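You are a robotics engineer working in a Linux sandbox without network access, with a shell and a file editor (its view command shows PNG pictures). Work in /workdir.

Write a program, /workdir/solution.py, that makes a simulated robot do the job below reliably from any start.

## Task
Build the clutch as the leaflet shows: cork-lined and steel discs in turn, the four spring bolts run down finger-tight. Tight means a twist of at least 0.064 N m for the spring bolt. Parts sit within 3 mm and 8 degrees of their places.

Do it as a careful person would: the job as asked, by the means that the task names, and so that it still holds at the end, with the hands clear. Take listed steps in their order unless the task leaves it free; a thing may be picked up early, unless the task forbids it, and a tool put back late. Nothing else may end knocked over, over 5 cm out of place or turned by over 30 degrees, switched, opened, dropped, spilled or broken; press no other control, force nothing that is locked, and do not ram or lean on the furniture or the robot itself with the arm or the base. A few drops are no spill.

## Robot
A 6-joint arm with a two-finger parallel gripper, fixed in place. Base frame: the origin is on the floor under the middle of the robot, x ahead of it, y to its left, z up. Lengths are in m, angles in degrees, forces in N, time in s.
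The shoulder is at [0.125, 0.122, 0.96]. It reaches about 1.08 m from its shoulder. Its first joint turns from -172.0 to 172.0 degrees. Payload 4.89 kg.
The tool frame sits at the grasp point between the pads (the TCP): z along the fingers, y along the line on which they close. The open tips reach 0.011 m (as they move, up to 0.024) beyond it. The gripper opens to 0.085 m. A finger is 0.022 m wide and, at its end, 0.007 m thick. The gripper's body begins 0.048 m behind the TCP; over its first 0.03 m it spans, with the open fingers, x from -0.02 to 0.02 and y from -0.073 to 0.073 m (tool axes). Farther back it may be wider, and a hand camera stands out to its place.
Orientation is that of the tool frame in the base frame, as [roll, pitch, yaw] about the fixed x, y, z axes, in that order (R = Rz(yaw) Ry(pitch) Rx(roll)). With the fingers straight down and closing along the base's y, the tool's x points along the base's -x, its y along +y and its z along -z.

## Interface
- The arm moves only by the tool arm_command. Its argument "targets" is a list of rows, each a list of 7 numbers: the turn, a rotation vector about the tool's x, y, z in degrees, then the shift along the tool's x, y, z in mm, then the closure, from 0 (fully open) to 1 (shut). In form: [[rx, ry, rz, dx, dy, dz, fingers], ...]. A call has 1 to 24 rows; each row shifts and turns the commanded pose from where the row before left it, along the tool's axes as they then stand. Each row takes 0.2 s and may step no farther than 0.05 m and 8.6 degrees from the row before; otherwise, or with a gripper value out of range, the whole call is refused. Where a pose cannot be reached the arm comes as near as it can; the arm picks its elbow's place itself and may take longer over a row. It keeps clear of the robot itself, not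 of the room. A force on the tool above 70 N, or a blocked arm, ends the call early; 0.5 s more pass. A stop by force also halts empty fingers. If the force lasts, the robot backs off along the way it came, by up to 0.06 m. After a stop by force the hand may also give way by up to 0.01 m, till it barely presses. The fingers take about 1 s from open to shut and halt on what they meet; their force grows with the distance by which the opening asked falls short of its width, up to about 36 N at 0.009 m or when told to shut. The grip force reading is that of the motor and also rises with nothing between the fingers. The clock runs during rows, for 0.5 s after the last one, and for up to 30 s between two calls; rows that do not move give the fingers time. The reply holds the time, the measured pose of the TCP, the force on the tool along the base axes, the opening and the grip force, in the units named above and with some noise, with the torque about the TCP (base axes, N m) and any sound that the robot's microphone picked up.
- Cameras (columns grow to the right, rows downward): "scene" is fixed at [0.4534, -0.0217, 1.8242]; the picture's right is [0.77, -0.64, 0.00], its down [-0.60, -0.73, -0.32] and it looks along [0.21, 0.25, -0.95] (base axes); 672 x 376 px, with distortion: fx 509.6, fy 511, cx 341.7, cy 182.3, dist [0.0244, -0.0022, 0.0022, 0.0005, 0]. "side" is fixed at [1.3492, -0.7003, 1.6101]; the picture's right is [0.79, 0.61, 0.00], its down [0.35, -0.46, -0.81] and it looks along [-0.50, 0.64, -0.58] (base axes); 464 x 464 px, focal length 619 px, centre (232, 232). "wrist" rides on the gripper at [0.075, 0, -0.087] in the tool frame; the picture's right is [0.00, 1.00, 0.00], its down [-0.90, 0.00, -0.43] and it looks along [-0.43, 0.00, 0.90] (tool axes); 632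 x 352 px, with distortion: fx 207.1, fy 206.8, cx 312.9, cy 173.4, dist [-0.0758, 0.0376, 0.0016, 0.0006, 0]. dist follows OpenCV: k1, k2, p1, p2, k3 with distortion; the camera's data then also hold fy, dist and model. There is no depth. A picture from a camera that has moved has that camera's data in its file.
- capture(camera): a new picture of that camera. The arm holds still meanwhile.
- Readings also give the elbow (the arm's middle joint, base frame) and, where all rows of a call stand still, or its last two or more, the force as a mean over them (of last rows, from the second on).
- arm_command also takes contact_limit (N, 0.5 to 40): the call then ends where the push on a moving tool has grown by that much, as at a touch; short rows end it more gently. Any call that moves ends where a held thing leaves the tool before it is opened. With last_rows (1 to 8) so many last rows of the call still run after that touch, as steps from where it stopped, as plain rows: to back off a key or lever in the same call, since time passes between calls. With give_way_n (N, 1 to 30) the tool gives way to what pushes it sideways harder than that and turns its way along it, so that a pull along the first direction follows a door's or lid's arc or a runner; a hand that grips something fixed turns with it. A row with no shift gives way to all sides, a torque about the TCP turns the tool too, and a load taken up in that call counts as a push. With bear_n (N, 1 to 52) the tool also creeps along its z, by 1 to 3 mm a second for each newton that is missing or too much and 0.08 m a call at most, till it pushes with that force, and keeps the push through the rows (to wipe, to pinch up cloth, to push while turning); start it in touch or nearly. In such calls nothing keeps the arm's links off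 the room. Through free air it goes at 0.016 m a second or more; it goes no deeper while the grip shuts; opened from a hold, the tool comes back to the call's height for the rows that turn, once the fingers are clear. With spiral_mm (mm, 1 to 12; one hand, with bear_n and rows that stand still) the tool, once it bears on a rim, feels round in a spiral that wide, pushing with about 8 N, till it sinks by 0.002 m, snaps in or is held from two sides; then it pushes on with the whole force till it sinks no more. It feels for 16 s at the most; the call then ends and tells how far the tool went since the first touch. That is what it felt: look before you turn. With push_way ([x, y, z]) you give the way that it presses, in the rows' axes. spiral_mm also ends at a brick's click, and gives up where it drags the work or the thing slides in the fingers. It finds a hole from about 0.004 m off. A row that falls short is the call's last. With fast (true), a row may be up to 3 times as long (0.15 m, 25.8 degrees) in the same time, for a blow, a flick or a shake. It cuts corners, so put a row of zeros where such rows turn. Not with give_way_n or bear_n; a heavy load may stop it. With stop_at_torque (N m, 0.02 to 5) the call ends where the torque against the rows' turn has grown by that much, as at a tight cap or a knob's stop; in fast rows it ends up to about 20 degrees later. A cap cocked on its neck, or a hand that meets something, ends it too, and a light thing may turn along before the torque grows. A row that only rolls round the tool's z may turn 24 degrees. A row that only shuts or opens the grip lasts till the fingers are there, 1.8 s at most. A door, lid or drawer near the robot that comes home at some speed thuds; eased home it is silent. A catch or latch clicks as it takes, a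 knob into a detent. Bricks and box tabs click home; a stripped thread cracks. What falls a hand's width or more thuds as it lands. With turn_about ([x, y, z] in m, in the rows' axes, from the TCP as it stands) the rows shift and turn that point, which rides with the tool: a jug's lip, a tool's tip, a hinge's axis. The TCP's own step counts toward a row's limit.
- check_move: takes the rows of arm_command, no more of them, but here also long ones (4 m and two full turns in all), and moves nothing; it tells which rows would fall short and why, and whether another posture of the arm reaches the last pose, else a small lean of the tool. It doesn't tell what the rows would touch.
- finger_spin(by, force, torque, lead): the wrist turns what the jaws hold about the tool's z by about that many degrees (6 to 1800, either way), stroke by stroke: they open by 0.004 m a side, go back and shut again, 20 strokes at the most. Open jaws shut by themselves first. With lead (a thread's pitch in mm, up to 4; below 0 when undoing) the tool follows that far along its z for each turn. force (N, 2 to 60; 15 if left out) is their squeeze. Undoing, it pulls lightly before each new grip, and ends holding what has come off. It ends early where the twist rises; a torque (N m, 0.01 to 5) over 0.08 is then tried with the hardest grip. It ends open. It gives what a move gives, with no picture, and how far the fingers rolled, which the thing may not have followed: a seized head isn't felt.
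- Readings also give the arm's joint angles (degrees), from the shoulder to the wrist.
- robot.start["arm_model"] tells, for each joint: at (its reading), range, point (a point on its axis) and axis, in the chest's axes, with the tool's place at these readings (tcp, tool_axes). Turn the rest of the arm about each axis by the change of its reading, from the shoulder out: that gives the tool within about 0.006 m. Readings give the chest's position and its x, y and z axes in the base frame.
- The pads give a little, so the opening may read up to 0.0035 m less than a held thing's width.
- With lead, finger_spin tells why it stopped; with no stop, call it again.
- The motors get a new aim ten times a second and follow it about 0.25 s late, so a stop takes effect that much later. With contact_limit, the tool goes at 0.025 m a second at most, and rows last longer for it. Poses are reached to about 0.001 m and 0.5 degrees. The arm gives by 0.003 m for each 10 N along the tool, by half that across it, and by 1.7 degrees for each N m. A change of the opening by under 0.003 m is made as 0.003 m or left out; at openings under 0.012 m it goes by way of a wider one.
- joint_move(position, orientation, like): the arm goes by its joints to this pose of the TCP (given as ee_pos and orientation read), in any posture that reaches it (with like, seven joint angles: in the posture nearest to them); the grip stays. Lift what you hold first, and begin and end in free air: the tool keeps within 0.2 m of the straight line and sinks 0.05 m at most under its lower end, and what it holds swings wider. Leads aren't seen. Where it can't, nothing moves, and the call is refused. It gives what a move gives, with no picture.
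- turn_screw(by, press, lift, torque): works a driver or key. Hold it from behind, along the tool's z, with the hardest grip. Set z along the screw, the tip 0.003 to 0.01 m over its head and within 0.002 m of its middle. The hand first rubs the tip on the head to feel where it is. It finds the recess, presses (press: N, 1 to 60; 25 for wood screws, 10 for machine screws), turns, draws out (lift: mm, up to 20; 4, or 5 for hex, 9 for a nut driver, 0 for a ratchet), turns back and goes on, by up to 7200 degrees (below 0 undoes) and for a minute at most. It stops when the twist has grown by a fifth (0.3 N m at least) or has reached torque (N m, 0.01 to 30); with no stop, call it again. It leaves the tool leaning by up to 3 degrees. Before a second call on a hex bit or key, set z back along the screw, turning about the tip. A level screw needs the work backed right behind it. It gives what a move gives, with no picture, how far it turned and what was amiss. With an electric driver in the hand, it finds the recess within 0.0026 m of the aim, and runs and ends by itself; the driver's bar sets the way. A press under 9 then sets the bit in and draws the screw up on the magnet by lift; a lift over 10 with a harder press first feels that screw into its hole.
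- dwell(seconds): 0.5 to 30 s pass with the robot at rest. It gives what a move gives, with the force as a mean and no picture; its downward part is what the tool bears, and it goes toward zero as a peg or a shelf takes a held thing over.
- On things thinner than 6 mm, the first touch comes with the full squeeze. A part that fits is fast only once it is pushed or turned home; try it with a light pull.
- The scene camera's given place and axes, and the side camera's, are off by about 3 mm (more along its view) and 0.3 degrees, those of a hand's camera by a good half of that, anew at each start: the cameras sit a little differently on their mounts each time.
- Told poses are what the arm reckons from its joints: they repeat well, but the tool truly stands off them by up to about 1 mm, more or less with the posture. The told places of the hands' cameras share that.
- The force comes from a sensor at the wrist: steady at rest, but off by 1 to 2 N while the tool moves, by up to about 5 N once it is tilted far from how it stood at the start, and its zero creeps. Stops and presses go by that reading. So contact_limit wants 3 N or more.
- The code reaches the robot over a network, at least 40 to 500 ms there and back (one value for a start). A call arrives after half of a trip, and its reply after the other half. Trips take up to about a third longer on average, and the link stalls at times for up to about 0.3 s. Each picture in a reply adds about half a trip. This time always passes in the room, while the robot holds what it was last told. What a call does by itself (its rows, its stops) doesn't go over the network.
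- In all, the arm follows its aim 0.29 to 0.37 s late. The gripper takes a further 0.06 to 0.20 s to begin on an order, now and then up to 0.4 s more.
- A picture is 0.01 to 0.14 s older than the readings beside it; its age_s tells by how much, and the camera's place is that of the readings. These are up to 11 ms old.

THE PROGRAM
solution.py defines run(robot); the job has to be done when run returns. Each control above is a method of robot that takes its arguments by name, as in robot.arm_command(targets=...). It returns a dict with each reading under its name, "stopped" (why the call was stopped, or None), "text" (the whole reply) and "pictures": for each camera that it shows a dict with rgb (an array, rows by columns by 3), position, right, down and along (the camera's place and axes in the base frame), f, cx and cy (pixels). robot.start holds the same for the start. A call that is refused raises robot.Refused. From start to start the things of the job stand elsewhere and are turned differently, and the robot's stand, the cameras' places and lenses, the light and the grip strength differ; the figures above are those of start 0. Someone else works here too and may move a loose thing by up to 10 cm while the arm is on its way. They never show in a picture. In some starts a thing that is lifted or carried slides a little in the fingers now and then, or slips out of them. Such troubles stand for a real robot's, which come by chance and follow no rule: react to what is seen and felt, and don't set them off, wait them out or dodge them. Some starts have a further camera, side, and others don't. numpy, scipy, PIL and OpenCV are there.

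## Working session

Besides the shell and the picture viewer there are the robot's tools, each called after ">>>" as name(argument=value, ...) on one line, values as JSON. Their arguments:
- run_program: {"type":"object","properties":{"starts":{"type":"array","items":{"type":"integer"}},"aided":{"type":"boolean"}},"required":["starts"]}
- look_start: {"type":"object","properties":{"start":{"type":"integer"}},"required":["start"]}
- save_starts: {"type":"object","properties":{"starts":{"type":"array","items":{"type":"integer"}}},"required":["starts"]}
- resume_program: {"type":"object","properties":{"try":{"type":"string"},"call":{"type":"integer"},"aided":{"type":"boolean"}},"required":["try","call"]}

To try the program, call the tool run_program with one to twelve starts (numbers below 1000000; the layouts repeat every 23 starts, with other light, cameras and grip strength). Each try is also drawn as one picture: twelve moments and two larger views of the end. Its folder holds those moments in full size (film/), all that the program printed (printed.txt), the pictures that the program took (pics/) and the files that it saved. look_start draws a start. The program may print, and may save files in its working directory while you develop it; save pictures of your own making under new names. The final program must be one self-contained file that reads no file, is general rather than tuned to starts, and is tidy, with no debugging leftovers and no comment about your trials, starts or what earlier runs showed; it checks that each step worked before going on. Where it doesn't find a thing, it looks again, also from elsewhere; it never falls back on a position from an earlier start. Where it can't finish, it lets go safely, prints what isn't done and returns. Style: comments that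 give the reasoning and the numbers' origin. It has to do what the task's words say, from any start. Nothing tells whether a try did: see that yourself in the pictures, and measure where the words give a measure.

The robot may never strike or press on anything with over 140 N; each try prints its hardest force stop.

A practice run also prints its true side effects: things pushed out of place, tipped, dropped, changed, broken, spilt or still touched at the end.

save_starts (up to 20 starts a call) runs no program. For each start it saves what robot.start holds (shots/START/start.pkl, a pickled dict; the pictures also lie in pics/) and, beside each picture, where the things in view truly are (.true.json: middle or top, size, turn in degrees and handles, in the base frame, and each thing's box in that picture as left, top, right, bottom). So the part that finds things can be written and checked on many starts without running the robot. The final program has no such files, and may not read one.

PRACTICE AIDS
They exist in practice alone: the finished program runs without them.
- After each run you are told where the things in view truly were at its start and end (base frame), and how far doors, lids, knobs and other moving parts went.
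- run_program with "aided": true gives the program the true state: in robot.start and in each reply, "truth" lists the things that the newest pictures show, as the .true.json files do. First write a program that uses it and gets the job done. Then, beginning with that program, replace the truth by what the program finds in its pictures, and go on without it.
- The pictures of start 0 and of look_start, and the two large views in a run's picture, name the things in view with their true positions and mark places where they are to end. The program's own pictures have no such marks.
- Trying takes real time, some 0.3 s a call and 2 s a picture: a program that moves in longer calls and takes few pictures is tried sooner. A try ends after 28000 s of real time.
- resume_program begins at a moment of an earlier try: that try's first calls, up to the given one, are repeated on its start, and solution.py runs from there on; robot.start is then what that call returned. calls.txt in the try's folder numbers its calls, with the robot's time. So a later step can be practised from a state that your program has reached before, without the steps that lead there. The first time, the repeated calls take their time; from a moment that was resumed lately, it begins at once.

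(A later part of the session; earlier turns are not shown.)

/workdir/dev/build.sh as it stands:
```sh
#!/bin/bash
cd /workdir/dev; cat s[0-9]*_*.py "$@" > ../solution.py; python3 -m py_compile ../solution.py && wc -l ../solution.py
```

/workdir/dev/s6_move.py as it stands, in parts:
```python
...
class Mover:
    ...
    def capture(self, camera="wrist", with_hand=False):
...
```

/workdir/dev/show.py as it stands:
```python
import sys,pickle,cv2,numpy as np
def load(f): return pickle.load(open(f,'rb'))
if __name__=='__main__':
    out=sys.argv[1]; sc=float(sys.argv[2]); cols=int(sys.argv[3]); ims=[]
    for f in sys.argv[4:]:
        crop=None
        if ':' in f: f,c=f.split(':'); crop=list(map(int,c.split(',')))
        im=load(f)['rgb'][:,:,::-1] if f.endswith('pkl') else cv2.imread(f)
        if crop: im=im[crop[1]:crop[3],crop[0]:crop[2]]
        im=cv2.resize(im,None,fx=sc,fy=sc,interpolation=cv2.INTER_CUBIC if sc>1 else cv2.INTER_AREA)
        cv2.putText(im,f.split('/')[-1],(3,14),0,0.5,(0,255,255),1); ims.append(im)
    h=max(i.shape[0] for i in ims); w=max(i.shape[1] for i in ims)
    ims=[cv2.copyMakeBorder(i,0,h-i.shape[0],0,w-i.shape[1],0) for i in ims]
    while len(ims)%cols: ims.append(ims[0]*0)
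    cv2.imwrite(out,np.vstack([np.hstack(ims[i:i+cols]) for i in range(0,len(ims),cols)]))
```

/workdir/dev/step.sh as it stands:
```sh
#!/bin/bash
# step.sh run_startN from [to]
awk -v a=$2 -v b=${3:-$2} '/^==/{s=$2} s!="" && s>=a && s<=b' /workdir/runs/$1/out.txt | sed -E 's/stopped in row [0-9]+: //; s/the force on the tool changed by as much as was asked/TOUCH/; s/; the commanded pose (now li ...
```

```bash
cd /workdir; dev/step.sh 065_start116 3 3 160 | tail -22; cat dev/s4_discs.py; ls runs/065_start116/*.pkl | sed -n '40,64p' | xargs -n1 basename | tr '\n' ' '
```

```text
 ring [0.03 0.24 0.24 0.03 0. ]
see False [-1.1 0.5 60. ] 1 -48
shuffle 9.0 None -1.0 [0.3 0.2 2.5]
 wedge 0.09
 ring [-0.05 0.17 0.17 0. 0. ]
 wedge 0.11
 ring [-0.02 0.21 0.21 0. 0. ]
see False [-0.9 0.4 59.9] 1 -10
shuffle 14.1 None -1.0 [-0.5 0.3 2.8]
 wedge 0.09
 ring [-0.05 0.19 0.2 0. 0. ]
 wedge 0.11
 ring [-0.02 0.23 0.23 0. 0. ]
see False [-0.8 0.3 59.5] 0 -3
shuffle 4.5 None -0.7 [-0.8 -0.2 2.8]
 wedge 0.11
 ring [-0.05 0.19 0.19 0. 0. ]
 wedge 0.1
 ring [-0.02 0.23 0.23 0. 0. ]
see False [-0.8 0.5 59.7] 1 -56
shuffle -13.5 None -2.6 [-0.3 0.5 -0.2]
END GiveUp('a steel disc lies where the fingers cannot get at it') 


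# ---------------------------------------------------------------- seeing discs
# A disc's frame has z along its axis and x through a tab (cork) or a tooth (steel): it fits the basket when it
# lies parallel to the kit's frame, or turned from it by whole periods.

DISC_RADIUS, WALL_RADIUS, SPLINE_RADIUS = 58.3 * MM, 60 * MM, 44 * MM


def arcs(radius, middles, half_angle, count, outward=1):
    """Rows of x, y and the outward normal's x, y along arcs of a circle."""
    angles = np.radians(np.add.outer(middles, np.linspace(-half_angle, half_angle, count))).ravel()
    directions = np.column_stack([np.cos(angles), np.sin(angles)])
    return np.hstack([radius * directions, outward * directions])


def flanks(radius, middles, half_width, outward=1):
    """The same on both sides of tabs or notches."""
    return np.array([[*(radius * heading(a) + side * half_width * heading(a + 90))[:2], *outward * side * heading(a + 90)[:2]]
                     for a in middles for side in (-1, 1)])


class DiscKind:
    """Its tabs or teeth repeat every `period` degrees; `rack_end` is the end of the rack, along x, at which it stands."""

    def __init__(self, name, thickness, inner, radius, colour, period, plain, rack_end, weights, outline):
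        self.colour, self.weights, self.rack_end = colour, np.float32(weights), rack_end
        self.name, self.thickness, self.inner, self.radius, self.period = name, thickness, inner, radius, period
        self.berth = 12 * MM
        self.plain = np.arange(plain, 360, period)  # directions in which the rim suits the fingers
        self.outline = np.vstack(outline)

    def features(self, view):
        """Cork stands out by its colour, steel mostly by its brightness."""
        return np.dstack([feature(view.rgb) for feature in (yellowness, blueness, brightness)]) * self.weights

    def middle(self, pose):
        return pose[:3, 3]

    def solids(self, pose):
        return [Solid(pose @ shift(z=-self.thickness / 2), self.radius, self.radius, self.thickness, self.radius, self.inner)]

    def spheres(self):
        middle, half = (self.radius + self.inner) / 2, (self.radius - self.inner) / 2
        return np.vstack([np.column_stack([circle(middle + side * (half - 3 * MM), 48), np.full(48, 3 * MM)]) for side in (-1, 1)])

    def evidence(self, poses, views, images, floor=0.0):
        """For each pose, how much of the outline is marked by an edge: 0 by chance, 0.15 to 0.4 on a disc.

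        In an image with one channel, only edges count on whose inner side the values are higher. What lies under
        the height `floor` is taken to be hidden.
        """
        across, axis = poses[:, :3, :2].transpose(0, 2, 1), poses[:, None, :3, 2]
        points, normals = poses[:, None, :3, 3] + self.outline[:, :2] @ across, self.outline[:, 2:] @ across
        tangents, total = np.cross(axis, normals) * MM, 0
        for view, image in zip(views, images):
            sight = points - view.position
            face = -np.sign((sight * axis).sum(-1))  # the lining shows on the near face
            if self is STEEL:  # bare steel shows best where it stands against what is behind it
                face = face * np.sign((sight * normals).sum(-1))
            edge = points + axis * face[..., None] * self.thickness / 2
            pixels = view.project(edge)
            along = view.project(edge + tangents) - pixels
            step = along[..., ::-1] * (1, -1) / (np.linalg.norm(along, axis=-1, keepdims=True) + 1e-9)
            step *= np.sign(((view.project(edge + normals * MM) - pixels) * step).sum(-1, keepdims=True))
            rise = read_pixels(image, pixels - step) - read_pixels(image, pixels + step)
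            contrast = np.linalg.norm(rise, axis=-1) if image.ndim == 3 else np.maximum(rise, 0)
            total = total + np.nan_to_num(contrast / (contrast + 0.12) - (0.3 if image.ndim == 3 else 0.15))
        shown = points[..., 2] > floor
        return (total * shown).sum(axis=1) / np.maximum(shown.sum(axis=1), 1) / len(views)

    def fit(self, views, guess, spread, images=None, penalty=None, floor=0.0, **effort):
        """The best pose near the guess, `spread` being the doubt in m and degrees along the guess's own axes."""
        images = images or [self.features(view) for view in views]

        def score(rows):
            poses = guess @ nudges(rows)
            return self.evidence(poses, views, images, floor) - (0 if penalty is None else penalty(poses))

        row, value = search(score, np.zeros(6), np.r_[spread[:3], np.radians(spread[3:])], **effort)
        return guess @ nudge(row), value

    def candidates(self, views, earlier, kit, count=8):
        """Rough poses, anywhere and at any slant, of a ring of this colour that the earlier pictures do not show."""
        def colour_in_space(views):
            colours = [self.colour(*np.moveaxis(wood_relative(view, kit), -1, 0)) for view in views]
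            return known_mean([view.sample(points, colour) for view, colour in zip(views, colours)], 1.0)

        def score(poses):
            ring, inside, outside = (poses[:, None, :3, 3] + circle(radius, 24) @ poses[:, :3, :3].transpose(0, 2, 1)
                                     for radius in (51 * MM, 33 * MM, 70 * MM))
            on, within, without = (ndimage.map_coordinates(volume, np.moveaxis(np.abs(places - low), -1, 0) / cell, order=1)
                                   for places in (ring, inside, outside))
            return (on - (within + without) / 2).mean(axis=1) + 20 * np.minimum(ring[..., 2].min(axis=1), 0)

        cell, low = 4 * MM, np.array([-0.55, -0.26, 0.0])
        cells = low + cell * np.moveaxis(np.indices((260, 196, 34)), 0, -1)
        points = apply(kit, cells).astype(np.float32)
        volume = np.maximum(colour_in_space(views) - colour_in_space(earlier), 0)
        random, weight = np.random.default_rng(0), (volume.ravel().astype(float) + 1e-6) ** 4
        on_ring = cells.reshape(-1, 3)[random.choice(weight.size, 80000, p=weight / weight.sum())]
        poses = nudges(np.hstack([on_ring, Rotation.from_quat(random.normal(size=(len(on_ring), 4))).as_rotvec()]))
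        poses[::4] = nudges(np.hstack([on_ring[::4], np.outer(random.uniform(0, 2 * np.pi, len(on_ring[::4])), UP)]))  # lying flat
        poses = poses @ shift(x=-51 * MM)
        scores, found = score(poses), []
        for _ in range(count):
            guess = poses[np.argmax(scores)]
            spread = np.array([4 * MM, 4 * MM, 4 * MM, 0.1, 0.1, 0])
            row, value = search(lambda rows: score(guess @ nudges(rows)), np.zeros(6), spread, count=120, rounds=8)
            found.append((kit @ guess @ nudge(row), value))
            alike = np.abs(poses[:, :3, 2] @ guess[:3, 2]) > 0.95
            scores[alike & (np.linalg.norm((poses - guess)[:, :3, 3], axis=1) < 25 * MM)] = -1
        return found


TABS, TEETH = np.arange(0, 360, 45), np.arange(0, 360, 30)
CORK = DiscKind("cork-lined disc", 3 * MM, 45 * MM, 64 * MM, tan, 45, 22.5, rack_end=-1, weights=(1, 1, 0.35), outline=[
    arcs(57.4 * MM, TABS + 22.5, 16.9, 4), arcs(47 * MM, TABS + 22.5, 16.9, 4, -1),  # the lining's own edges
    arcs(64 * MM, TABS, 0, 1), flanks(61.5 * MM, TABS, 7 * MM)])
STEEL = DiscKind("steel disc", 2 * MM, 41 * MM, DISC_RADIUS, grey, 30, 0, rack_end=1, weights=(0, 1, 1), outline=[
    arcs(DISC_RADIUS, TEETH, 12, 5), arcs(41 * MM, TEETH, 0, 1, -1), arcs(45 * MM, TEETH + 15, 0, 1, -1),
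    flanks(43 * MM, TEETH + 15, 5 * MM, -1)])
PACK = [CORK, STEEL] * 4 + [CORK]  # from the floor up, as the leaflet shows


def seat_height(index):
    return BASKET_FLOOR + sum(kind.thickness for kind in PACK[:index]) + PACK[index].thickness / 2


def tilt_of(pose):
    return np.degrees(np.arccos(min(abs(pose[2, 2]), 1)))


def disc_in_basket(views, kit, index):
    """The pose of this disc of the pack in the kit's frame, None if it is not there, and whether that is its seat.

    A disc that is not on its seat is wedged aslant on the hub, which takes about 10 degrees, or lies on top.
    """
    kind, seat, images = PACK[index], seat_height(index), []
    for view in views:
        # Steel is lighter than the wall's shaded face; the wall's own rim has its light side outward.
        image = kind.features(view) if kind is CORK else brightness(view.rgb)
        if kind is STEEL:
            image[view.cover([apply(kit, np.vstack([circle(SPLINE_RADIUS + MM, 24, z) for z in (HUB_TOP, seat)]))])] = np.nan
        images.append(image)

    def unlikely(poses):
        """By how much the disc would cut into the discs below or into the wall, or hang in the air."""
        rim = inverse(kit) @ poses @ np.column_stack([circle(DISC_RADIUS, 24), np.ones(24)]).T
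        into_wall = np.minimum(np.hypot(rim[:, 0], rim[:, 1]) - WALL_RADIUS - 0.5 * MM, BASKET_TOP - rim[:, 2])
        cutting = np.maximum(seat - 0.5 * MM - rim[:, 2], into_wall).max(axis=1)
        lowest, highest = rim[:, 2].min(axis=1), rim[:, 2].max(axis=1)
        hanging = np.maximum(HUB_TOP - 1 * MM - highest, np.minimum(lowest - seat - 3 * MM, HUB_TOP - 1 * MM - (lowest + highest) / 2) / 3)
        return 0.04 * np.maximum(np.maximum(cutting, hanging), 0) / MM

    def unlike_wedge(poses):
        """The same for a steel disc that hangs on the hub by its teeth, which holds it centred at 9 to 14 degrees."""
        local = inverse(kit) @ poses
        tilt = np.degrees(np.arccos(np.minimum(np.abs(local[:, 2, 2]), 1)))
        misfits = [np.linalg.norm(local[:, :2, 3], axis=1) / MM - 2.5, np.abs(tilt - 11.5) - 2.5,
                   np.abs(local[:, 2, 3] - wedged) / MM - 2.5]
        return 0.04 * np.maximum(np.max(misfits, axis=0), 0)

    def lining(pose):
        """Cork shows as about 0.6 and steel as 0, which tells this disc from the one under it."""
        return np.nanmean(views[0].sample(apply(pose, circle(53.5 * MM, 72, MM)), cork))

    cork, wedged = tan(*np.moveaxis(wood_relative(views[0], kit), -1, 0)), max(HUB_TOP - 7.5 * MM, seat + 11.5 * MM)
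    home, at_home = kind.fit(views, kit @ shift(z=seat), (0.7 * MM, 0.7 * MM, 0, 0, 0, 1), images, count=60, rounds=6)
    guesses = [((seat + HUB_TOP) / 2 + 3 * MM, (MM, MM, 6 * MM, 9, 9, 2)), (BASKET_TOP + 2 * MM, (5 * MM, 5 * MM, 3 * MM, 4, 4, 12))]
    fits = [kind.fit(views, kit @ shift(z=height), spread, images, unlikely, count=300) for height, spread in guesses]
    pose, value = max(fits, key=lambda fit: fit[1])
    if kind is CORK:
        seated = at_home > max(0.85 * value, 0.05) and lining(home) > 0.25
        there = value > 0.17 and lining(pose) > 0.25
    else:  # its edges are faint, so a free fit may find better ones by chance; but wherever it lies, it hides the cork
        _, at_wedge = kind.fit(views, kit @ shift(z=wedged), (MM, MM, 2 * MM, 9, 9, 2), images, unlike_wedge, count=300)
        there = lining(home) < 0.3
        seated = there and at_home > max(at_wedge - 0.05, 0.5 * value, 0.05)
        if DEBUG: DEBUG('  wedge', round(float(at_wedge), 2))
    if DEBUG: DEBUG('  ring', np.round([at_home, *[f[1] for f in fits], lining(home), lining(pose)], 2))
    if seated and sideways(home, kit) < 2.5 * MM:
        return inverse(kit) @ home, True
    return (inverse(kit) @ pose if there else None), False
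c040_s2.pkl c041_s2.pkl c042_s3.pkl c043_s3.pkl c044_s3.pkl c045_s3.pkl c046_s3.pkl c047_s3.pkl c048_s3.pkl c049_s3.pkl c050_s3.pkl c051_s3.pkl c052_s3.pkl c053_s3.pkl c054_s3.pkl c055_s3.pkl c056_s3.pkl c057_s3.pkl c058_s3.pkl c059_s3.pkl c060_s3.pkl c061_s3.pkl state0.pkl state1.pkl state2.pkl 
```

```bash
cd /workdir; cat dev/x_all.py; sed -n 1,80p dev/x_base.py; dev/step.sh 065_start128 16 19 130 | grep -v "^top\|^pressure\|^release\|^push" | head -90
```

```text
class X(Fitter):
    def note(m,tag):
        L=m.robot
        if not L.truth: return
        K=inverse(m.kit)
        def show(t): return (apply(K,t['centre'])*1000).round(1),t['tilt'],round(t['yaw']-azimuth(m.kit[:3,0]))
        if tag=='hold':
            if L.at!=L.now: m.capture()
            P=m.arm.pose@m.held.pose; mid=m.held.part.middle(P); t=[t for t in L.truth if m.held.part.name in t['name']]
            if t:
                t=min(t,key=lambda t:np.linalg.norm(t['centre']-mid)); DEBUG('   T',(m.arm.pose[:3,:3].T@(t['centre']-mid)*1000).round(1),t['tilt'],'model tilt',round(tilt_of(P)))
        else:
            t=[t for t in L.truth if (tag.name if tag else m.kind.name) in t['name'] and np.hypot(*apply(K,t['centre'])[:2])<.06]
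            if t: DEBUG('   T',*([*show(max(t,key=lambda t:t['centre'][2]))] if not tag else [show(x)[:2] for x in t]))
STATE=None
ONLY=None
def run(robot):
    global DEBUG
    import traceback,time
    out=open('out.txt','w',buffering=1); DEBUG=lambda *a: print(*a,file=out)
    np.set_printoptions(suppress=True,precision=2)
    try:
        L,m,a,first=begin(robot,X)
        for n,(name,step,args) in enumerate(steps(m)):
            if n<first or (ONLY and n>=first+ONLY): continue
            save_state(L,m,n); L.tag=f's{n}'; DEBUG('==',n,name,L.n,round(L.now),round(time.process_time()))
            if n<9: m.kind=PACK[n]
            step(*args)
        m.look(apply(m.kit,(0,0,.08)),.17,azimuth(-m.kit[:3,1]),40); DEBUG('DONE',round(L.now),round(time.process_time()))
    except Exception as e: DEBUG('END',repr(e),'' if isinstance(e,GiveUp) else traceback.format_exc()[-900:])


import pickle, inspect, os
class Log:
    def __init__(s, robot):
        s.r = robot; s.start = robot.start; s.Refused = robot.Refused; s.n = 0; s.tag = ''; s.truth = robot.start.get('truth', []); s.last = robot.start; s.now = robot.start['time']; s.at = -1
    def capture(s, camera):
        r = s.r.capture(camera=camera); s.n += 1; s.at = s.now; s.truth = [dict(t, tilt=min(t['tilt'], 180 - t['tilt']), flipped=t['tilt'] > 90) for t in r.get('truth', [])]
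        names = [f.function for f in inspect.stack()[1:7] if f.function not in ('capture', '<listcomp>', '<genexpr>')]
        p = dict(r['pictures'][camera]); p['truth'] = s.truth; p['who'] = names; p['tag'] = s.tag; p['width'] = s.last['grip_width']
        p['ee'] = (s.last['ee_pos'], s.last['orientation']); p['camera'] = camera
        if getattr(s, 'job', None) is not None: p['mount'] = s.job.mount; p['kit'] = s.job.kit; p['extra'] = s.__dict__.get('extra'); p['fix'] = {k: getattr(s.job, k, None) for k in ('rack', 'block', 'leaflet')}
        pickle.dump(p, open(f'c{s.n:03d}_{s.tag}.pkl', 'wb'))
        return r
    def __getattr__(s, k):
        f = getattr(s.r, k)
        def g(**a):
            r = f(**a); s.last = r; s.now = r['time']
            open('calls.log', 'a').write(f"{r['time']:.1f} {s.tag} {k} {({x: y for x, y in a.items() if x != 'targets'})} rows {len(a.get('targets', []))} | " + r['text'].replace('\n', '; ') + '\n')
            return r
        return g
def restore(robot, d, cls):
    import glob
    L=Log(robot); m=L.job=cls(L); p=pickle.load(open(sorted(glob.glob(f'/workdir/runs/{d}/c*.pkl'))[-1],'rb'))
    m.kit=p['kit']; m.mount=p['mount']; m.bench=m.kit[2,3]; m.__dict__.update(p['fix'])
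    m.top=Solid(m.kit@shift(-.116,.15,-1),.584,.345,2)
    if robot.start['grip_force']>20: m.arm.closure=1.0
    np.set_printoptions(suppress=True,precision=2)
    return L,m,m.arm
def truths(L,m,*names):
    return [(t['name'][:5],(apply(inverse(m.kit),t['centre'])*1000).round(1).tolist(),t['tilt'],round(t['yaw']-azimuth(m.kit[:3,0]))) for t in L.truth if any(n in t['name'] for n in names)]
def save_state(L,m,n):
    parts={k:v for k,v in globals().items() if isinstance(v,(Part,DiscKind))}; nm={v:k for k,v in parts.items()}
    S={k:v for k,v in m.__dict__.items() if k in('kit','mount','bench','rack','block','leaflet','racked')}
    S['top']=(m.top.pose,*m.top.half,m.top.height); S['wanted']={nm[p]:c for p,c in m.wanted.items()}
    for k in ('loose','fitted'): S[k]=[(nm[t.part],t.pose,t.match) for t in getattr(m,k)]
    if hasattr(m,'first'): S['first']=m.first
    S['n']=n; S['time']=L.now; S['closure']=m.arm.closure; S['aim']=m.arm.aim; S['ee']=L.last['ee_pos']
    pickle.dump(S,open(f'state{n}.pkl','wb')); open('states.txt','a').write(f'{n} {L.now}\n')
def begin(robot,cls):
    import glob
    L=Log(robot); m=L.job=cls(L); np.set_printoptions(suppress=True,precision=2)
    if robot.start['time']<1:
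        L.tag='find'; m.survey(); return L,m,m.arm,0
    for f in [STATE] if STATE else sorted(glob.glob('/workdir/runs/*/state[0-9]*.pkl'))[::-1]:
        S=pickle.load(open(f,'rb'))
        if STATE: S['aim']=m.arm.aim; S['closure']=m.arm.closure; break
        if abs(S['time']-robot.start['time'])<.3 and np.abs(np.subtract(S['ee'],robot.start.get('ee_pos',S['ee']))).max()<.001: break
    else: raise SystemExit('no state')
    d=os.path.dirname(f); first=S.pop('first',d)
    m.first_views=[]; m.first=first
    for g in sorted(glob.glob(first+'/c*_find.pkl')):
        p=pickle.load(open(g,'rb'))
        if 'overview' in p['who']: V=View(p,p['mount']); V.blank_hand(p['width']); m.first_views.append(V)
    G=globals(); m.top=Solid(*S.pop('top')); m.wanted={G[k]:c for k,c in S.pop('wanted').items()}
    for k in ('loose','fitted'): setattr(m,k,[Thing(G[p],q,r) for p,q,r in S.pop(k)])
    m.arm.closure=S.pop('closure'); m.arm.aim=S.pop('aim'); m.__dict__.update(S)
    return L,m,m.arm,S['n']
== 16 spring bolt 1 100 910 71
inspect spring bolt [0.41 0.37 0.43] [ 47.7 -142.5 10. ] -0.32
take spring bolt there 0.54 None width 18.0 0.0188 err [ 0.2 0.3 -0. 0.5 -1.7 1.4]
inspect spring bolt [0.45 0.42 0.47] [ 183.8 -121.5 7.4] 0.38
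hole [0.96 0.81]
take spring bolt there 0.44 None width 12.0 0.0137 err [ 0.5 -0.1 -1.1 -2.5 -3.5 1.6]
insert spring bolt True [-0.3 0.4 0.1] [0.5 1.1 1.9]
take spring bolt there 0.38 None width 12.0 0.0137 err [-0.5 0.3 -0.4 0. -5.2 1.7]
insert spring bolt True [ 0.1 0.1 -0.2] [0.4 1.4 1.7]
 spin 1020.0 5.6 0.0207 None
 spin 1020.0 0.0 0.0188 None
 spin 75.0 -0.2 0.0188 TIGHT
 spin 0.0 0.0 0.0213 TIGHT
 head -0.4
sees spring bolt 0.56 0.5
== 17 spring bolt 2 112 1197 76
inspect spring bolt [0.45 0.38 0.46] [161.6 -60.7 10. ] -0.32
take spring bolt there 0.43 None width 18.0 0.0188 err [ 0.2 -0.1 -0.6 1.4 1.7 -0.8]
inspect spring bolt [0.47 0.42 0.52] [150.5 -60.2 7.4] 0.38
hole [0.96 0.8 ]
take spring bolt there 0.44 None width 12.0 0.012 err [-0.4 0.8 -0. -1.2 0. 0.8]
insert spring bolt True [ 0.3 -0.1 0.5] [0.5 2.1 1.5]
take spring bolt there 0.38 None width 12.0 0.012 err [ 0.4 -0.1 0.4 5.2 1.8 3.5]
insert spring bolt True [ 0.5 -0.4 0.2] [0.4 1.4 1.6]
 spin 1020.0 5.8 0.0188 None
 spin 1020.0 0.1 0.0188 None
 spin 80.0 -0.2 0.0184 TIGHT
 spin 1.0 -0.2 0.0188 TIGHT
 head -0.5
sees spring bolt 0.55 0.7
== 18 spring bolt 3 124 1488 81
inspect spring bolt [0.51 0.34 0.37] [286.7 -10.4 10. ] -0.32
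take spring bolt there 0.39 None width 18.0 0.0188 err [-0.5 0.6 -0.8 -1.6 -5.2 -4.4]
inspect spring bolt [0.43 0.4 0.46] [239.7 -59.9 7.4] 0.38
hole [0.95 0.81]
take spring bolt there 0.45 None width 12.0 0.012 err [ 0.2 0.6 -0.6 1.1 1.7 0.4]
insert spring bolt True [-0.4 0.3 14.7] [0.7 1.8 0.3]
 spiral [-0. -1. 0.1] [0.6 3.1 0.8]
take spring bolt there 0.32 None width 12.0 0.012 err [ 0.4 -0.1 -0.4 5.2 -1.7 -1.7]
insert spring bolt True [ 0. -0.2 -0.1] [-1. 1.3 -1.8]
 spin 120.0 8.0 0.0 the grip shut on nothing
 spin 0.0 4.9 0.0 the jaws are shut, and hold nothing
 spin 0.0 4.9 0.0 the jaws are shut, and hold nothing
 spin 0.0 4.7 0.0 the jaws are shut, and hold nothing
 spin 0.0 5.4 0.0 the jaws are shut, and hold nothing
 spin 0.0 5.3 0.0 the jaws are shut, and hold nothing
 head -5.2
inspect spring bolt [0.41 0.53] [286.9 229. 10. ] -0.32
haul [ 0.43 0.25 -0.87]
take spring bolt there 0.5 None width 22.3 0.0181 err [ 0.4 -0.2 0. -1.7 -1.7 -0. ]
inspect spring bolt [0.48 0.43 0.5 ] [150.2 -3.7 10. ] -0.32
take spring bolt there 0.49 None width 18.0 0.0188 err [-0.3 0.3 0.2 1.8 3.5 -0.1]
LOST 1712.8 [150. 6. 75.]
inspect spring bolt [-0.07 -0.14 -0.03] [100.1 22.1 13.5] -1.0
inspect spring bolt [0.06 0. 0.05] [70.7 6.7 13.5] 1.0
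spring []
spring bolt [(0.38, 273, 12, 10, 108), (0.36, -82, 35, 18, 108), (0.33, 265, 11, 14, 180), (0.07, 87, 71, 10, 108), (-0.03, -164, 
inspect spring bolt [0.49 0.42 0.42] [273.2 12. 10. ] -0.32
take spring bolt there 0.45 None width 18.0 0.0188 err [-0.1 -0.2 -0.3 -1.8 1.7 -0.3]
inspect spring bolt [0.46 0.46 0.48] [241.5 -58.1 7.4] 0.38
hole [0.96 0.81]
take spring bolt there 0.48 None width 12.0 0.0137 err [ 0.5 -0.1 -0.1 -4.2 -3.5 -1.8]
insert spring bolt True [-0.4 -0.1 -0. ] [0.8 2.1 2. ]
take spring bolt there 0.39 None width 12.0 0.0137 err [-0.1 0.2 -0. 0. -1.7 -0. ]
insert spring bolt True [ 0.4 -0.3 0.3] [0. 2.1 1.6]
 spin 1020.0 3.9 0.0203 None
 spin 1020.0 -0.5 0.0213 None
 spin 75.0 -0.1 0.0213 TIGHT
 spin 1.0 0.1 0.0213 TIGHT
 head -0.6
sees spring bolt 0.58 0.7
== 19 spring bolt 4 169 2062 103
inspect spring bolt [0.55 0.54 0.42] [-81.8 35. 18. ] -0.32
haul [ 0.5 0. -0.87]
take spring bolt there 0.52 None width 27.9 0.0021 err [-0.9 -0.9 -1.3 3.5 -3.5 0. ]
inspect spring bolt [0.51 0.58 0.48] [-70.7 37.4 18. ] -0.32
haul [ 0.36 -0.35 -0.87]
take spring bolt there 0.51 None width 23.9 0.0 err [ 0.2 0.3 -5.1 2.6 0. 1.5]
inspect spring bolt [0.37 0.62 0.53] [-70.5 36.9 18. ] -0.32
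haul [ 0.36 -0.35 -0.87]
take spring bolt there 0.54 None width 24.5 0.0 err [ 0.1 -0.5 -5.6 2.6 -0. -1.5]
inspect spring bolt [0.38 0.63 0.52] [-70.7 36.8 18. ] -0.32
haul [ 0.36 -0.35 -0.87]
take spring bolt there 0.55 None width 25.1 0.0021 err [-0. -0.6 -2.2 1.7 -1.7 0. ]
spring []
spring bolt [(0.27, -72, 42, 13, 0), (0.07, 85, 75, 14, 180), (0.06, -84, 29, 14, 180), (0.05, -88, 70, 14, 180), (-0.16, -154, 11
inspect spring bolt [0.38 0.5 0.5 ] [-74.5 36.6 18. ] -0.32
haul [ 0.36 -0.35 -0.87]
take spring bolt there 0.53 None width 28.3 0.0021 err [ 0.7 -1.1 -3.2 3.5 1.7 -0. ]
inspect spring bolt [0.46 0.49 0.34] [-74.2 36.9 18. ] -0.32
```

```bash
cd /workdir; dev/step.sh 065_start128 19 19 130 | grep -v "^top\|^pressure\|^release\|^push" | tail -n +20 | head -24; echo; dev/step.sh 065_start134 19 19 130 | grep -v "^top\|^pressure\|^release\|^push" | head -50; grep -n "finger_spin" runs/065_start128/calls.log | sed -n 9,10p | cut -c1-700; grep -l "shut on nothing" runs/0[456]*/out.txt | head -20
```

```text
haul [ 0.36 -0.35 -0.87]
take spring bolt there 0.55 None width 28.3 0.0021 err [ 0.8 -0.6 -2.9 3.5 1.7 -3. ]
inspect spring bolt [0.43 0.48 0.32] [-74.3 36.9 18. ] -0.32
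haul [ 0.36 -0.35 -0.87]
take spring bolt there 0.52 None width 28.3 0.0184 err [-0. 0.3 -2.8 -3.5 -0. 3. ]
inspect spring bolt [0.37 0.41 0.38] [-152.8 92.4 10. ] -0.32
take spring bolt there 0.47 None width 18.0 0.0188 err [-0.6 -0.1 -0.3 -0.8 -1.7 2.5]
inspect spring bolt [0.49 0.38 0.53] [152.2 3.4 7.4] 0.38
hole [0.95 0.79]
take spring bolt there 0.54 None width 12.0 0.012 err [-0.4 -0.4 -0.4 -2.6 -1.7 -2.8]
insert spring bolt True [-0.6 0.1 0.1] [0.5 1.5 1.8]
take spring bolt there 0.35 None width 12.0 0.012 err [ 0. -0. -0.7 -0. -1.7 -3.5]
insert spring bolt True [ 0.1 -0.2 0.2] [0.4 1.9 1.5]
 spin 1020.0 4.4 0.0188 None
 spin 1020.0 0.2 0.0188 None
 spin 121.0 -0.2 0.0188 TIGHT
 spin 0.0 0.0 0.0188 TIGHT
 head -0.5
sees spring bolt 0.52 0.8
DONE 2626 170

== 19 spring bolt 4 138 1988 90
inspect spring bolt [0.47 0.32 0.43] [ 287.5 -133.8 10. ] -0.32
take spring bolt there 0.41 None width 18.0 0.0188 err [ 0.2 0.8 -0.4 -0.9 -0. -2.4]
inspect spring bolt [0.43 0.44 0.47] [ 270.7 -118.2 7.4] 0.38
hole [0.97 0.83]
take spring bolt there 0.39 None width 12.0 0.0137 err [ 0.3 0.3 -0.7 -0.6 -1.7 1.8]
insert spring bolt True [ 0.1 0.2 -0.1] [1.2 0.5 1.4]
take spring bolt there 0.33 None width 12.0 0.0137 err [-0.4 0.2 -0.6 7. -1.8 -3.5]
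insert spring bolt True [-0.3 0.5 -0. ] [1. 0.7 0.1]
 spin 120.0 5.3 0.0 the grip shut on nothing
 spin 0.0 5.1 0.0 the jaws are shut, and hold nothing
 spin 0.0 5.1 0.0 the jaws are shut, and hold nothing
 spin 0.0 5.1 0.0 the jaws are shut, and hold nothing
 spin 0.0 5.1 0.0 the jaws are shut, and hold nothing
 spin 0.0 5.5 0.0 the jaws are shut, and hold nothing
 head -4.9
spring []
spring bolt [(0.12, 329, 1, 7, 68), (0.0, -56, 32, 13, 0), (-0.0, 88, 80, 7, 68), (-0.1, -137, 136, 14, 180), (-0.13, 145, 132, 7,
spring []
spring bolt []
inspect spring bolt [0.45 0.41 0.39] [34.3 -7.4 76. ] -1.0
haul [-0.68 -0.18 -0.71]
take spring bolt there 0.43 None width 18.0 0.0 err [ 0.1 0.5 -3.8 -0.5 -5.2 -1.2]
inspect spring bolt [0.41 0.47 0.46] [34.2 -8.7 76. ] -1.0
haul [-0.68 -0.18 -0.71]
take spring bolt there 0.42 None width 18.0 0.0 err [-0.2 0.8 -4. -4.7 -3.5 1.2]
inspect spring bolt [0.49 0.44 0.44] [34.1 -9.4 76. ] -1.0
haul [-0.48 -0.13 -0.87]
take spring bolt there 0.44 None width 18.0 0.002 err [-1.1 -0.3 -6. -3.5 -7. -0. ]
inspect spring bolt [0.44 0.44 0.48] [ 34.3 -13.8 72.5] -0.32
haul [-0.26 -0. -0.97]
take spring bolt there 0.45 None width 28.1 0.028 err [ 0.2 -0.1 -0.6 -0.8 0. -3.4]
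inspect spring bolt [0.52 0.5 0.51] [146.2 -29.2 10. ] -0.32
take spring bolt there 0.58 None width 18.0 0.0188 err [ 0. 0.3 -0.6 3.8 1.7 0.8]
inspect spring bolt [0.47 0.51 0.53] [150.2 -28.1 7.4] 0.38
hole [0.96 0.81]
take spring bolt there 0.52 None width 12.0 0.014 err [ 0.2 0.4 -0. 0. 1.7 -0. ]
insert spring bolt True [-0.1 -0.2 0.1] [1.6 0.1 1.7]
take spring bolt there 0.37 None width 12.0 0.0137 err [ 0.2 -0.3 -0.6 -1.7 0. -1.7]
insert spring bolt True [-0.6 -0.6 -0.1] [ 0.9 -0.1 1. ]
 spin 1030.0 3.9 0.0204 None
 spin 1030.0 -0.8 0.0207 None
 spin 78.0 0.0 0.0188 TIGHT
 spin 26.0 0.2 0.0207 TIGHT
 head 0.0
sees spring bolt 0.54 0.5
DONE 2788 160
527:1608.7 s18 finger_spin {'by': 1800, 'torque': 0.11, 'lead': 1.0} rows 0 | time: 1608.7; ee_pos: [0.6484, 0.3344, 0.8763]; orientation: [-179.7, 0.2, -135.6]; contact_force: [0.4, 1.7, 0.5]; mean force: [0.33, 1.75, 0.66]; wrist_torque: [-0.25, 0.04, -0.01]; grip_width: 0.0; grip_force: 31.8; joint angles: [18.3, 32.2, 0.0, 88.8, 121.3, 90.2, -26.2]; elbow: [0.2728, 0.0778, 1.32]; chest position: [-0.0, 0.0001, 0.96]; chest axes: [[1.0, 0.0, 0.0], [0.0, 1.0, 0.0], [0.0, 0.0, 1.0]]; fingers rolled: 120.0; strokes: 2; stopped: the grip shut on nothing
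531:1616.1 s18 finger_spin {'by': 1800, 'torque': 0.11, 'lead': 1.0} rows 0 | time: 1616.1; ee_pos: [0.6472, 0.3348, 0.8732]; orientation: [180.0, -0.1, 164.5]; contact_force: [0.5, 1.8, 0.6]; mean force: [0.51, 1.77, 0.79]; wrist_torque: [-0.25, 0.08, -0.01]; grip_width: 0.0; grip_force: 31.2; joint angles: [18.2, 32.4, 0.0, 88.9, 121.2, 90.0, 33.7]; elbow: [0.2741, 0.0781, 1.3189]; chest position: [-0.0, 0.0001, 0.96]; chest axes: [[1.0, 0.0, 0.0], [0.0, 1.0, 0.0], [0.0, 0.0, 1.0]]; fingers rolled: 0.0; strokes: 0; stopped: the jaws are shut, and hold nothing
runs/065_start126/out.txt
runs/065_start128/out.txt
runs/065_start134/out.txt
```

```bash
cd /workdir; grep -l "shut on nothing" runs/*/calls.log runs/*/calls.txt runs/*/out.txt 2>/dev/null | head; grep -B6 -A8 "shut on nothing" runs/065_start126/out.txt | cut -c1-130 | head -30; for r in 057 061 064 065; do echo $r $(cat runs/${r}_start*/out.txt | grep " spin " | awk '{print $2}' | sort -n | uniq -c | sort -rn | head -8 | tr '\n' ';' | tr -s ' '); done; grep -n "finger_spin" -B7 runs/065_start134/calls.log | grep -B7 "shut on nothing" | sed -E 's/joint angles.*chest axes: \[\[[^;]*;//' | cut -c1-330
```

```text
runs/065_start126/calls.log
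runs/065_start128/calls.log
runs/065_start134/calls.log
runs/065_start126/out.txt
runs/065_start128/out.txt
runs/065_start134/out.txt
inspect spring bolt [0.42 0.36 0.48] [ 149.9 -119.3    7.4] 0.38
hole [0.96 0.82]
take spring bolt there 0.42 None width 12.0 0.0119 err [ 0.4 -0.3 -0.1 -0.9  3.5 -0.5]
insert spring bolt True [-0.2 -0.   0. ] [-0.4 -0.1  0.9]
take spring bolt there 0.37 None width 12.0 0.0119 err [-0.1  0.1 -0.1 -7.   0.  -1.7]
insert spring bolt True [0.3 0.4 1.2] [ 0.2  0.5 -1.5]
 spin 110.0 12.6 0.0 the grip shut on nothing
 spin 1010.0 2.6 0.0189 None
 spin 1010.0 -0.7 0.0189 None
 spin 61.0 -0.0 0.0189 the twist at the wrist rose to the torque asked for
 spin 0.0 -0.0 0.0197 the twist at the wrist rose to the torque asked for
 head -0.7
sees spring bolt 0.55 1.0
== 17 spring bolt 2 133 1516 87
inspect spring bolt [0.53 0.45 0.47] [417.   96.6  10. ] -0.32
057 29 1010.0; 28 1.0; 22 1020.0; 20 910.0; 8 1030.0; 7 0.0; 6 78.0; 6 1000.0;
061 21 1.0; 16 1010.0; 12 910.0; 10 1020.0; 8 1030.0; 6 1000.0; 5 112.0; 3 9.0;
064 16 1.0; 8 1030.0; 6 1010.0; 6 1000.0; 4 1020.0; 3 82.0; 2 990.0; 2 910.0;
065 26 1020.0; 26 0.0; 22 1.0; 20 1010.0; 16 1030.0; 8 910.0; 6 1000.0; 5 121.0;
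600-2096.8 s19 arm_command {} rows 12 | time: 2096.8; ee_pos: [0.6835, 0.1738, 0.8933]; orientation: [180.0, 0.0, 150.1]; contact_force: [0.7, 0.7, 0.2]; mean force: [0.06, 0.71, 0.29]; wrist_torque: [-0.11, 0.09, 0.0]; grip_width: 0.0137; grip_force: 35.7; joint angles: [3.6, 27.6, 0.0, 93.3, 120.9, 90.0, 33.5]; elbow: [0.2561,
601-2098.1 s19 arm_command {'contact_limit': 4} rows 2 | time: 2098.1; ee_pos: [0.6835, 0.174, 0.8884]; orientation: [180.0, 0.0, 150.1]; contact_force: [0.5, 0.4, 0.4]; wrist_torque: [-0.05, 0.06, 0.0]; grip_width: 0.0137; grip_force: 35.2; joint angles: [3.7, 27.9, 0.0, 93.6, 121.6, 90.0, 33.6]; elbow: [0.2579, 0.02, 1.3351]; 
602-2099.5 s19 arm_command {} rows 2 | time: 2099.5; ee_pos: [0.6834, 0.1741, 0.8882]; orientation: [179.9, 0.2, 150.0]; contact_force: [0.6, 0.6, 0.5]; wrist_torque: [-0.07, 0.08, 0.01]; grip_width: 0.0137; grip_force: 35.9; joint angles: [3.7, 27.9, 0.0, 93.8, 121.9, 90.1, 33.7]; elbow: [0.2581, 0.02, 1.3359]; joints allow a t
603-2100.9 s19 arm_command {} rows 2 | time: 2100.9; ee_pos: [0.6836, 0.1738, 0.8881]; orientation: [179.8, 0.1, 150.1]; contact_force: [0.7, 0.2, -0.1]; wrist_torque: [-0.02, 0.09, 0.01]; grip_width: 0.0137; grip_force: 35.8; joint angles: [3.6, 27.9, 0.0, 93.8, 121.9, 89.9, 33.5]; elbow: [0.2579, 0.0192, 1.3361]; joints allow 
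604-2102.2 s19 arm_command {} rows 2 | time: 2102.2; ee_pos: [0.6835, 0.1745, 0.8884]; orientation: [-179.8, 0.0, 150.0]; contact_force: [0.9, 0.6, -0.1]; wrist_torque: [-0.07, 0.11, 0.01]; grip_width: 0.0137; grip_force: 36.0; joint angles: [3.7, 28.0, 0.0, 93.5, 121.4, 90.2, 33.8]; elbow: [0.259, 0.02, 1.335]; joints allow a t
605-2103.6 s19 arm_command {} rows 2 | time: 2103.6; ee_pos: [0.683, 0.1739, 0.8879]; orientation: [-180.0, 0.1, 150.1]; contact_force: [0.5, 0.2, 0.1]; wrist_torque: [-0.03, 0.05, 0.02]; grip_width: 0.0137; grip_force: 35.3; joint angles: [3.7, 27.9, 0.0, 93.7, 121.7, 90.1, 33.5]; elbow: [0.2579, 0.0201, 1.3362]; joints allow a
606-2105.7 s19 arm_command {'contact_limit': 4} rows 6 | time: 2105.7; ee_pos: [0.6828, 0.1741, 0.8757]; orientation: [-180.0, 0.1, 150.1]; contact_force: [1.0, 0.7, 0.1]; wrist_torque: [-0.11, 0.14, 0.02]; grip_width: 0.012; grip_force: 35.8;  stopped in row 6: the force on the tool changed by as much as was asked; the commande
607:2126.2 s19 finger_spin {'by': 1800, 'torque': 0.11, 'lead': 1.0} rows 0 | time: 2126.2; ee_pos: [0.6864, 0.1762, 0.8734]; orientation: [-179.7, 0.3, -149.8]; contact_force: [0.8, 0.9, 0.6]; mean force: [0.7, 0.58, 0.62]; wrist_torque: [-0.1, 0.11, 0.01]; grip_width: 0.0; grip_force: 28.5;  fingers rolled: 120.0; strokes: 2; 
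```

```bash
cd /workdir; for s in 126 128 134; do grep -B9 "shut on nothing" runs/065_start$s/calls.log | grep -v check_move | tail -3 | sed -E 's/joint angles.*chest axes: \[\[[^;]*;//' | cut -c1-420; T=$(grep "shut on nothing" runs/065_start$s/calls.log | cut -d' ' -f1); grep -n -B2 " $T\|$T" runs/065_start$s/calls.txt | cut -c1-160 | head -5; done; head -3 runs/065_start134/calls.txt | cut -c1-200; cat dev/x_t.py | head -20
```

```text
1295.0 s16 arm_command {'contact_limit': 4} rows 1 | time: 1295.0; ee_pos: [0.6749, 0.2361, 0.887]; orientation: [180.0, 0.1, 149.7]; contact_force: [-0.4, 0.4, 0.5]; wrist_torque: [-0.02, -0.03, 0.0]; grip_width: 0.0119; grip_force: 36.0; joint angles: [9.3, 29.4, 0.0, 91.5, 120.9, 90.1, 39.6]; elbow: [0.265, 0.0411, 1.3301]; joints allow a turn about the tool's z of: [130.0, -210.0]; chest position: [0.0002, -0.0, 
1297.0 s16 arm_command {'contact_limit': 4} rows 6 | time: 1297.0; ee_pos: [0.6751, 0.2366, 0.8767]; orientation: [180.0, 0.1, 149.7]; contact_force: [0.2, 0.5, -1.5]; wrist_torque: [0.07, -0.17, 0.02]; grip_width: 0.0119; grip_force: 35.9;  stopped in row 6: the force on the tool changed by as much as was asked; the commanded pose now lies on the row's line, as far along as the tool got
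1316.7 s16 finger_spin {'by': 1800, 'torque': 0.11, 'lead': 1.0} rows 0 | time: 1316.7; ee_pos: [0.6744, 0.237, 0.881]; orientation: [-179.7, 0.3, -139.9]; contact_force: [-0.9, 0.5, 0.2]; mean force: [-0.58, 0.53, 0.71]; wrist_torque: [-0.02, -0.09, -0.01]; grip_width: 0.0; grip_force: 28.8;  fingers rolled: 110.0; strokes: 2; stopped: the grip shut on nothing
566-566 1295.0 s arm_command
567-567 1297.0 s arm_command
568:568 1316.7 s finger_spin
1586.2 s18 arm_command {} rows 2 | time: 1586.2; ee_pos: [0.6474, 0.3347, 0.8882]; orientation: [-179.9, -0.1, 164.8]; contact_force: [0.1, 1.6, 0.3]; wrist_torque: [-0.24, 0.0, -0.01]; grip_width: 0.012; grip_force: 38.5; joint angles: [18.3, 31.4, 0.0, 87.9, 119.2, 90.0, 33.5]; elbow: [0.268, 0.076, 1.3229]; joints allow a turn about the tool's z of: [140.0, -200.0]; chest position: [-0.0, 0.0001, 0.96]; chest axes
1588.0 s18 arm_command {'contact_limit': 4} rows 6 | time: 1588.0; ee_pos: [0.6471, 0.3346, 0.8756]; orientation: [-179.9, -0.1, 164.8]; contact_force: [-1.0, 1.3, -1.8]; wrist_torque: [-0.22, 0.0, 0.0]; grip_width: 0.012; grip_force: 39.1;  stopped in row 6: the force on the tool changed by as much as was asked; the commanded pose now lies on the row's line, as far along as the tool got
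1608.7 s18 finger_spin {'by': 1800, 'torque': 0.11, 'lead': 1.0} rows 0 | time: 1608.7; ee_pos: [0.6484, 0.3344, 0.8763]; orientation: [-179.7, 0.2, -135.6]; contact_force: [0.4, 1.7, 0.5]; mean force: [0.33, 1.75, 0.66]; wrist_torque: [-0.25, 0.04, -0.01]; grip_width: 0.0; grip_force: 31.8;  fingers rolled: 120.0; strokes: 2; stopped: the grip shut on nothing
659-659 1586.2 s arm_command
660-660 1588.0 s arm_command
661:661 1608.7 s finger_spin
2103.6 s19 arm_command {} rows 2 | time: 2103.6; ee_pos: [0.683, 0.1739, 0.8879]; orientation: [-180.0, 0.1, 150.1]; contact_force: [0.5, 0.2, 0.1]; wrist_torque: [-0.03, 0.05, 0.02]; grip_width: 0.0137; grip_force: 35.3; joint angles: [3.7, 27.9, 0.0, 93.7, 121.7, 90.1, 33.5]; elbow: [0.2579, 0.0201, 1.3362]; joints allow a turn about the tool's z of: [140.0, -200.0]; chest position: [-0.0002, -0.0002, 0.9599]; ches
2105.7 s19 arm_command {'contact_limit': 4} rows 6 | time: 2105.7; ee_pos: [0.6828, 0.1741, 0.8757]; orientation: [-180.0, 0.1, 150.1]; contact_force: [1.0, 0.7, 0.1]; wrist_torque: [-0.11, 0.14, 0.02]; grip_width: 0.012; grip_force: 35.8;  stopped in row 6: the force on the tool changed by as much as was asked; the commanded pose now lies on the row's line, as far along as the tool got
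2126.2 s19 finger_spin {'by': 1800, 'torque': 0.11, 'lead': 1.0} rows 0 | time: 2126.2; ee_pos: [0.6864, 0.1762, 0.8734]; orientation: [-179.7, 0.3, -149.8]; contact_force: [0.8, 0.9, 0.6]; mean force: [0.7, 0.58, 0.62]; wrist_torque: [-0.1, 0.11, 0.01]; grip_width: 0.0; grip_force: 28.5;  fingers rolled: 120.0; strokes: 2; stopped: the grip shut on nothing
753-753 2103.6 s arm_command
754-754 2105.7 s arm_command
755:755 2126.2 s finger_spin
1 1.1 s arm_command
2 2.2 s arm_command
3 2.5 s capture
import pickle
def run(robot):
    m=Mover(robot); a=m.arm; K=m.kinematics; rnd=np.random.default_rng(1); out=[]
    while len(out)<500:
        p=np.r_[heading(rnd.uniform(-100,70))[:2]*rnd.uniform(.3,.65)+K.shoulder[:2],rnd.uniform(.77,1.0)]
        t=np.radians(rnd.uniform(0,70)); z=np.sin(t)*heading(azimuth(p-K.shoulder)+rnd.uniform(-100,100))-np.cos(t)*UP
        goal=frame_zx(p,z,heading(rnd.uniform(0,360))); j=K.solve(goal)
        if j is None: continue
        if min(np.hypot(*(x-K.shoulder)[:2]) for x in K.chain(j)[1:4])>.42: continue
        way=m.swing(a.aim,goal)
        way=way[::max(1,len(way)//22+1)]+[goal]; rows=[]; last=a.aim
        for p in way:
            six=as_six(inverse(last)@p); rows.append([*np.degrees(six[3:]).tolist(),*(six[:3]/MM).tolist(),0.0]); last=p
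        out.append((j,len(rows),robot.check_move(targets=rows)['text']))
    pickle.dump(out,open('body.pkl','wb'))
```

```bash
cd /workdir/dev; cat > x_spin.py <<'E'

import re
def run(robot):
    np.set_printoptions(suppress=True,precision=4)
    def tb(r):
        return [(np.round(t['centre'],4).tolist(),t['tilt'],t['yaw']) for t in r.get('truth',[]) if 'bolt' in t['name']]
    def brief(r): return re.sub(r'joint angles.*chest axes: [^\n]*','',r['text'],flags=re.S).replace('\n','; ')[:420]
    r=robot.capture(camera='wrist'); print(brief(r)[:100],tb(r))
    for by in (30,30,60,60,60):
        r=robot.finger_spin(by=by,torque=0.11,lead=1.0); print(by,brief(r))
        r=robot.capture(camera='wrist'); print('   ',tb(r))
E
./build.sh x_spin.py
```

```text
2206 ../solution.py
```

>>> resume_program(try="065_start134", call=754, aided=true)

```text
start 134: the program ran to its end; ended at 2156 s after 11 calls; force stops 0; side effects: none; picture: runs/066_start134/film.png
truly, at the start (base frame, m): cork-lined disc middle [0.392, 0.463, 0.819], turned 45.0 degrees; steel disc middle [0.499, 0.357, 0.818], turned 135.0 degrees; cork-lined disc middle [0.414, 0.442, 0.819], turned 45.0 degrees; steel disc middle [0.52, 0.336, 0.818], turned 135.0 degrees; cork-lined disc middle [0.435, 0.421, 0.819], turned 45.0 degrees; steel disc middle [0.541, 0.315, 0.818], turned 135.0 degrees; cork-lined disc middle [0.456, 0.4, 0.819], turned 45.0 degrees; steel disc middle [0.562, 0.294, 0.818], turned -45.0 degrees; cork-lined disc middle [0.477, 0.378, 0.819], turned 45.0 degrees; push piece middle [1.05, 0.062, 0.765], turned 96.0 degrees; release bearing middle [0.598, 0.082, 0.754], turned -101.0 degrees; pressure plate middle [0.857, 0.101, 0.76],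 turned -20.0 degrees; clutch spring middle [0.74, 0.307, 0.763], turned -66.0 degrees; clutch spring middle [0.48, 0.187, 0.763], turned 47.0 degrees; clutch spring middle [0.735, -0.065, 0.763], turned 12.0 degrees; clutch spring middle [0.556, 0.127, 0.763], turned -44.0 degrees
truly, at the end (base frame, m): 
taken []
30 time: 2112.1; ee_pos: [0.6835, 0.1743, 0.8764]; orientation: [180.0, 0.1, 120.0]; contact_force: [0.6, 0.0, 0.4]; mean force: [0.58, 0.12, 0.35]; wrist_torque: [-0.01, 0.08, 0.01]; grip_width: 0.0188; grip_force: 0.0; ; fingers rolled: 30.0; strokes: 1
    []
30 time: 2118.7; ee_pos: [0.6827, 0.1739, 0.8761]; orientation: [-179.8, 0.0, 90.1]; contact_force: [0.7, 0.3, 0.5]; mean force: [0.86, 0.27, 0.41]; wrist_torque: [-0.04, 0.1, 0.02]; grip_width: 0.0213; grip_force: 0.0; ; fingers rolled: 30.0; strokes: 1
    []
60 time: 2126.2; ee_pos: [0.683, 0.1737, 0.876]; orientation: [-179.9, 0.1, 30.0]; contact_force: [0.8, 0.2, 0.4]; mean force: [0.94, 0.05, 0.3]; wrist_torque: [-0.04, 0.1, 0.01]; grip_width: 0.0213; grip_force: 0.0; ; fingers rolled: 60.0; strokes: 1
    []
60 time: 2140.6; ee_pos: [0.6828, 0.1737, 0.8757]; orientation: [-179.9, 0.1, 31.1]; contact_force: [0.8, 0.4, 0.7]; mean force: [0.59, 0.35, 0.62]; wrist_torque: [-0.02, 0.12, 0.02]; grip_width: 0.0213; grip_force: 0.0; ; fingers rolled: 60.0; strokes: 1
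    []
60 time: 2155.3; ee_pos: [0.6826, 0.1737, 0.8753]; orientation: [-179.9, 0.1, 32.1]; contact_force: [0.8, 0.2, 0.1]; mean force: [0.72, 0.17, 0.2]; wrist_torque: [-0.03, 0.1, 0.0]; grip_width: 0.0213; grip_force: 0.0; ; fingers rolled: 60.0; strokes: 1
    []
```

```bash
cd /workdir; python3 dev/show.py v/a.png 2 3 $(ls runs/066_start134/pics/*wrist.png | sed 's/$/:216,130,416,300/')
```

```text
(no output)
```

View /workdir/v/a.png

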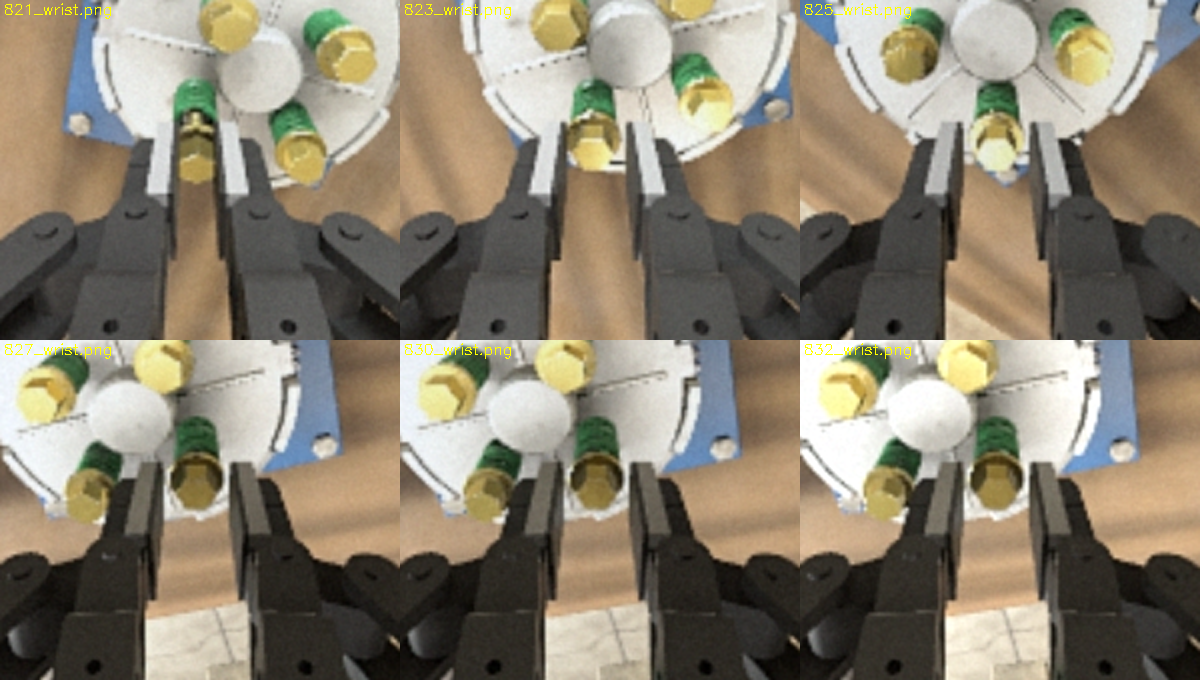

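```bash
cd /workdir/dev; sed -i 's/for by in (30,30,60,60,60):/for by in (120,120,120):/' x_spin.py; ./build.sh x_spin.py
```

```text
2206 ../solution.py
```

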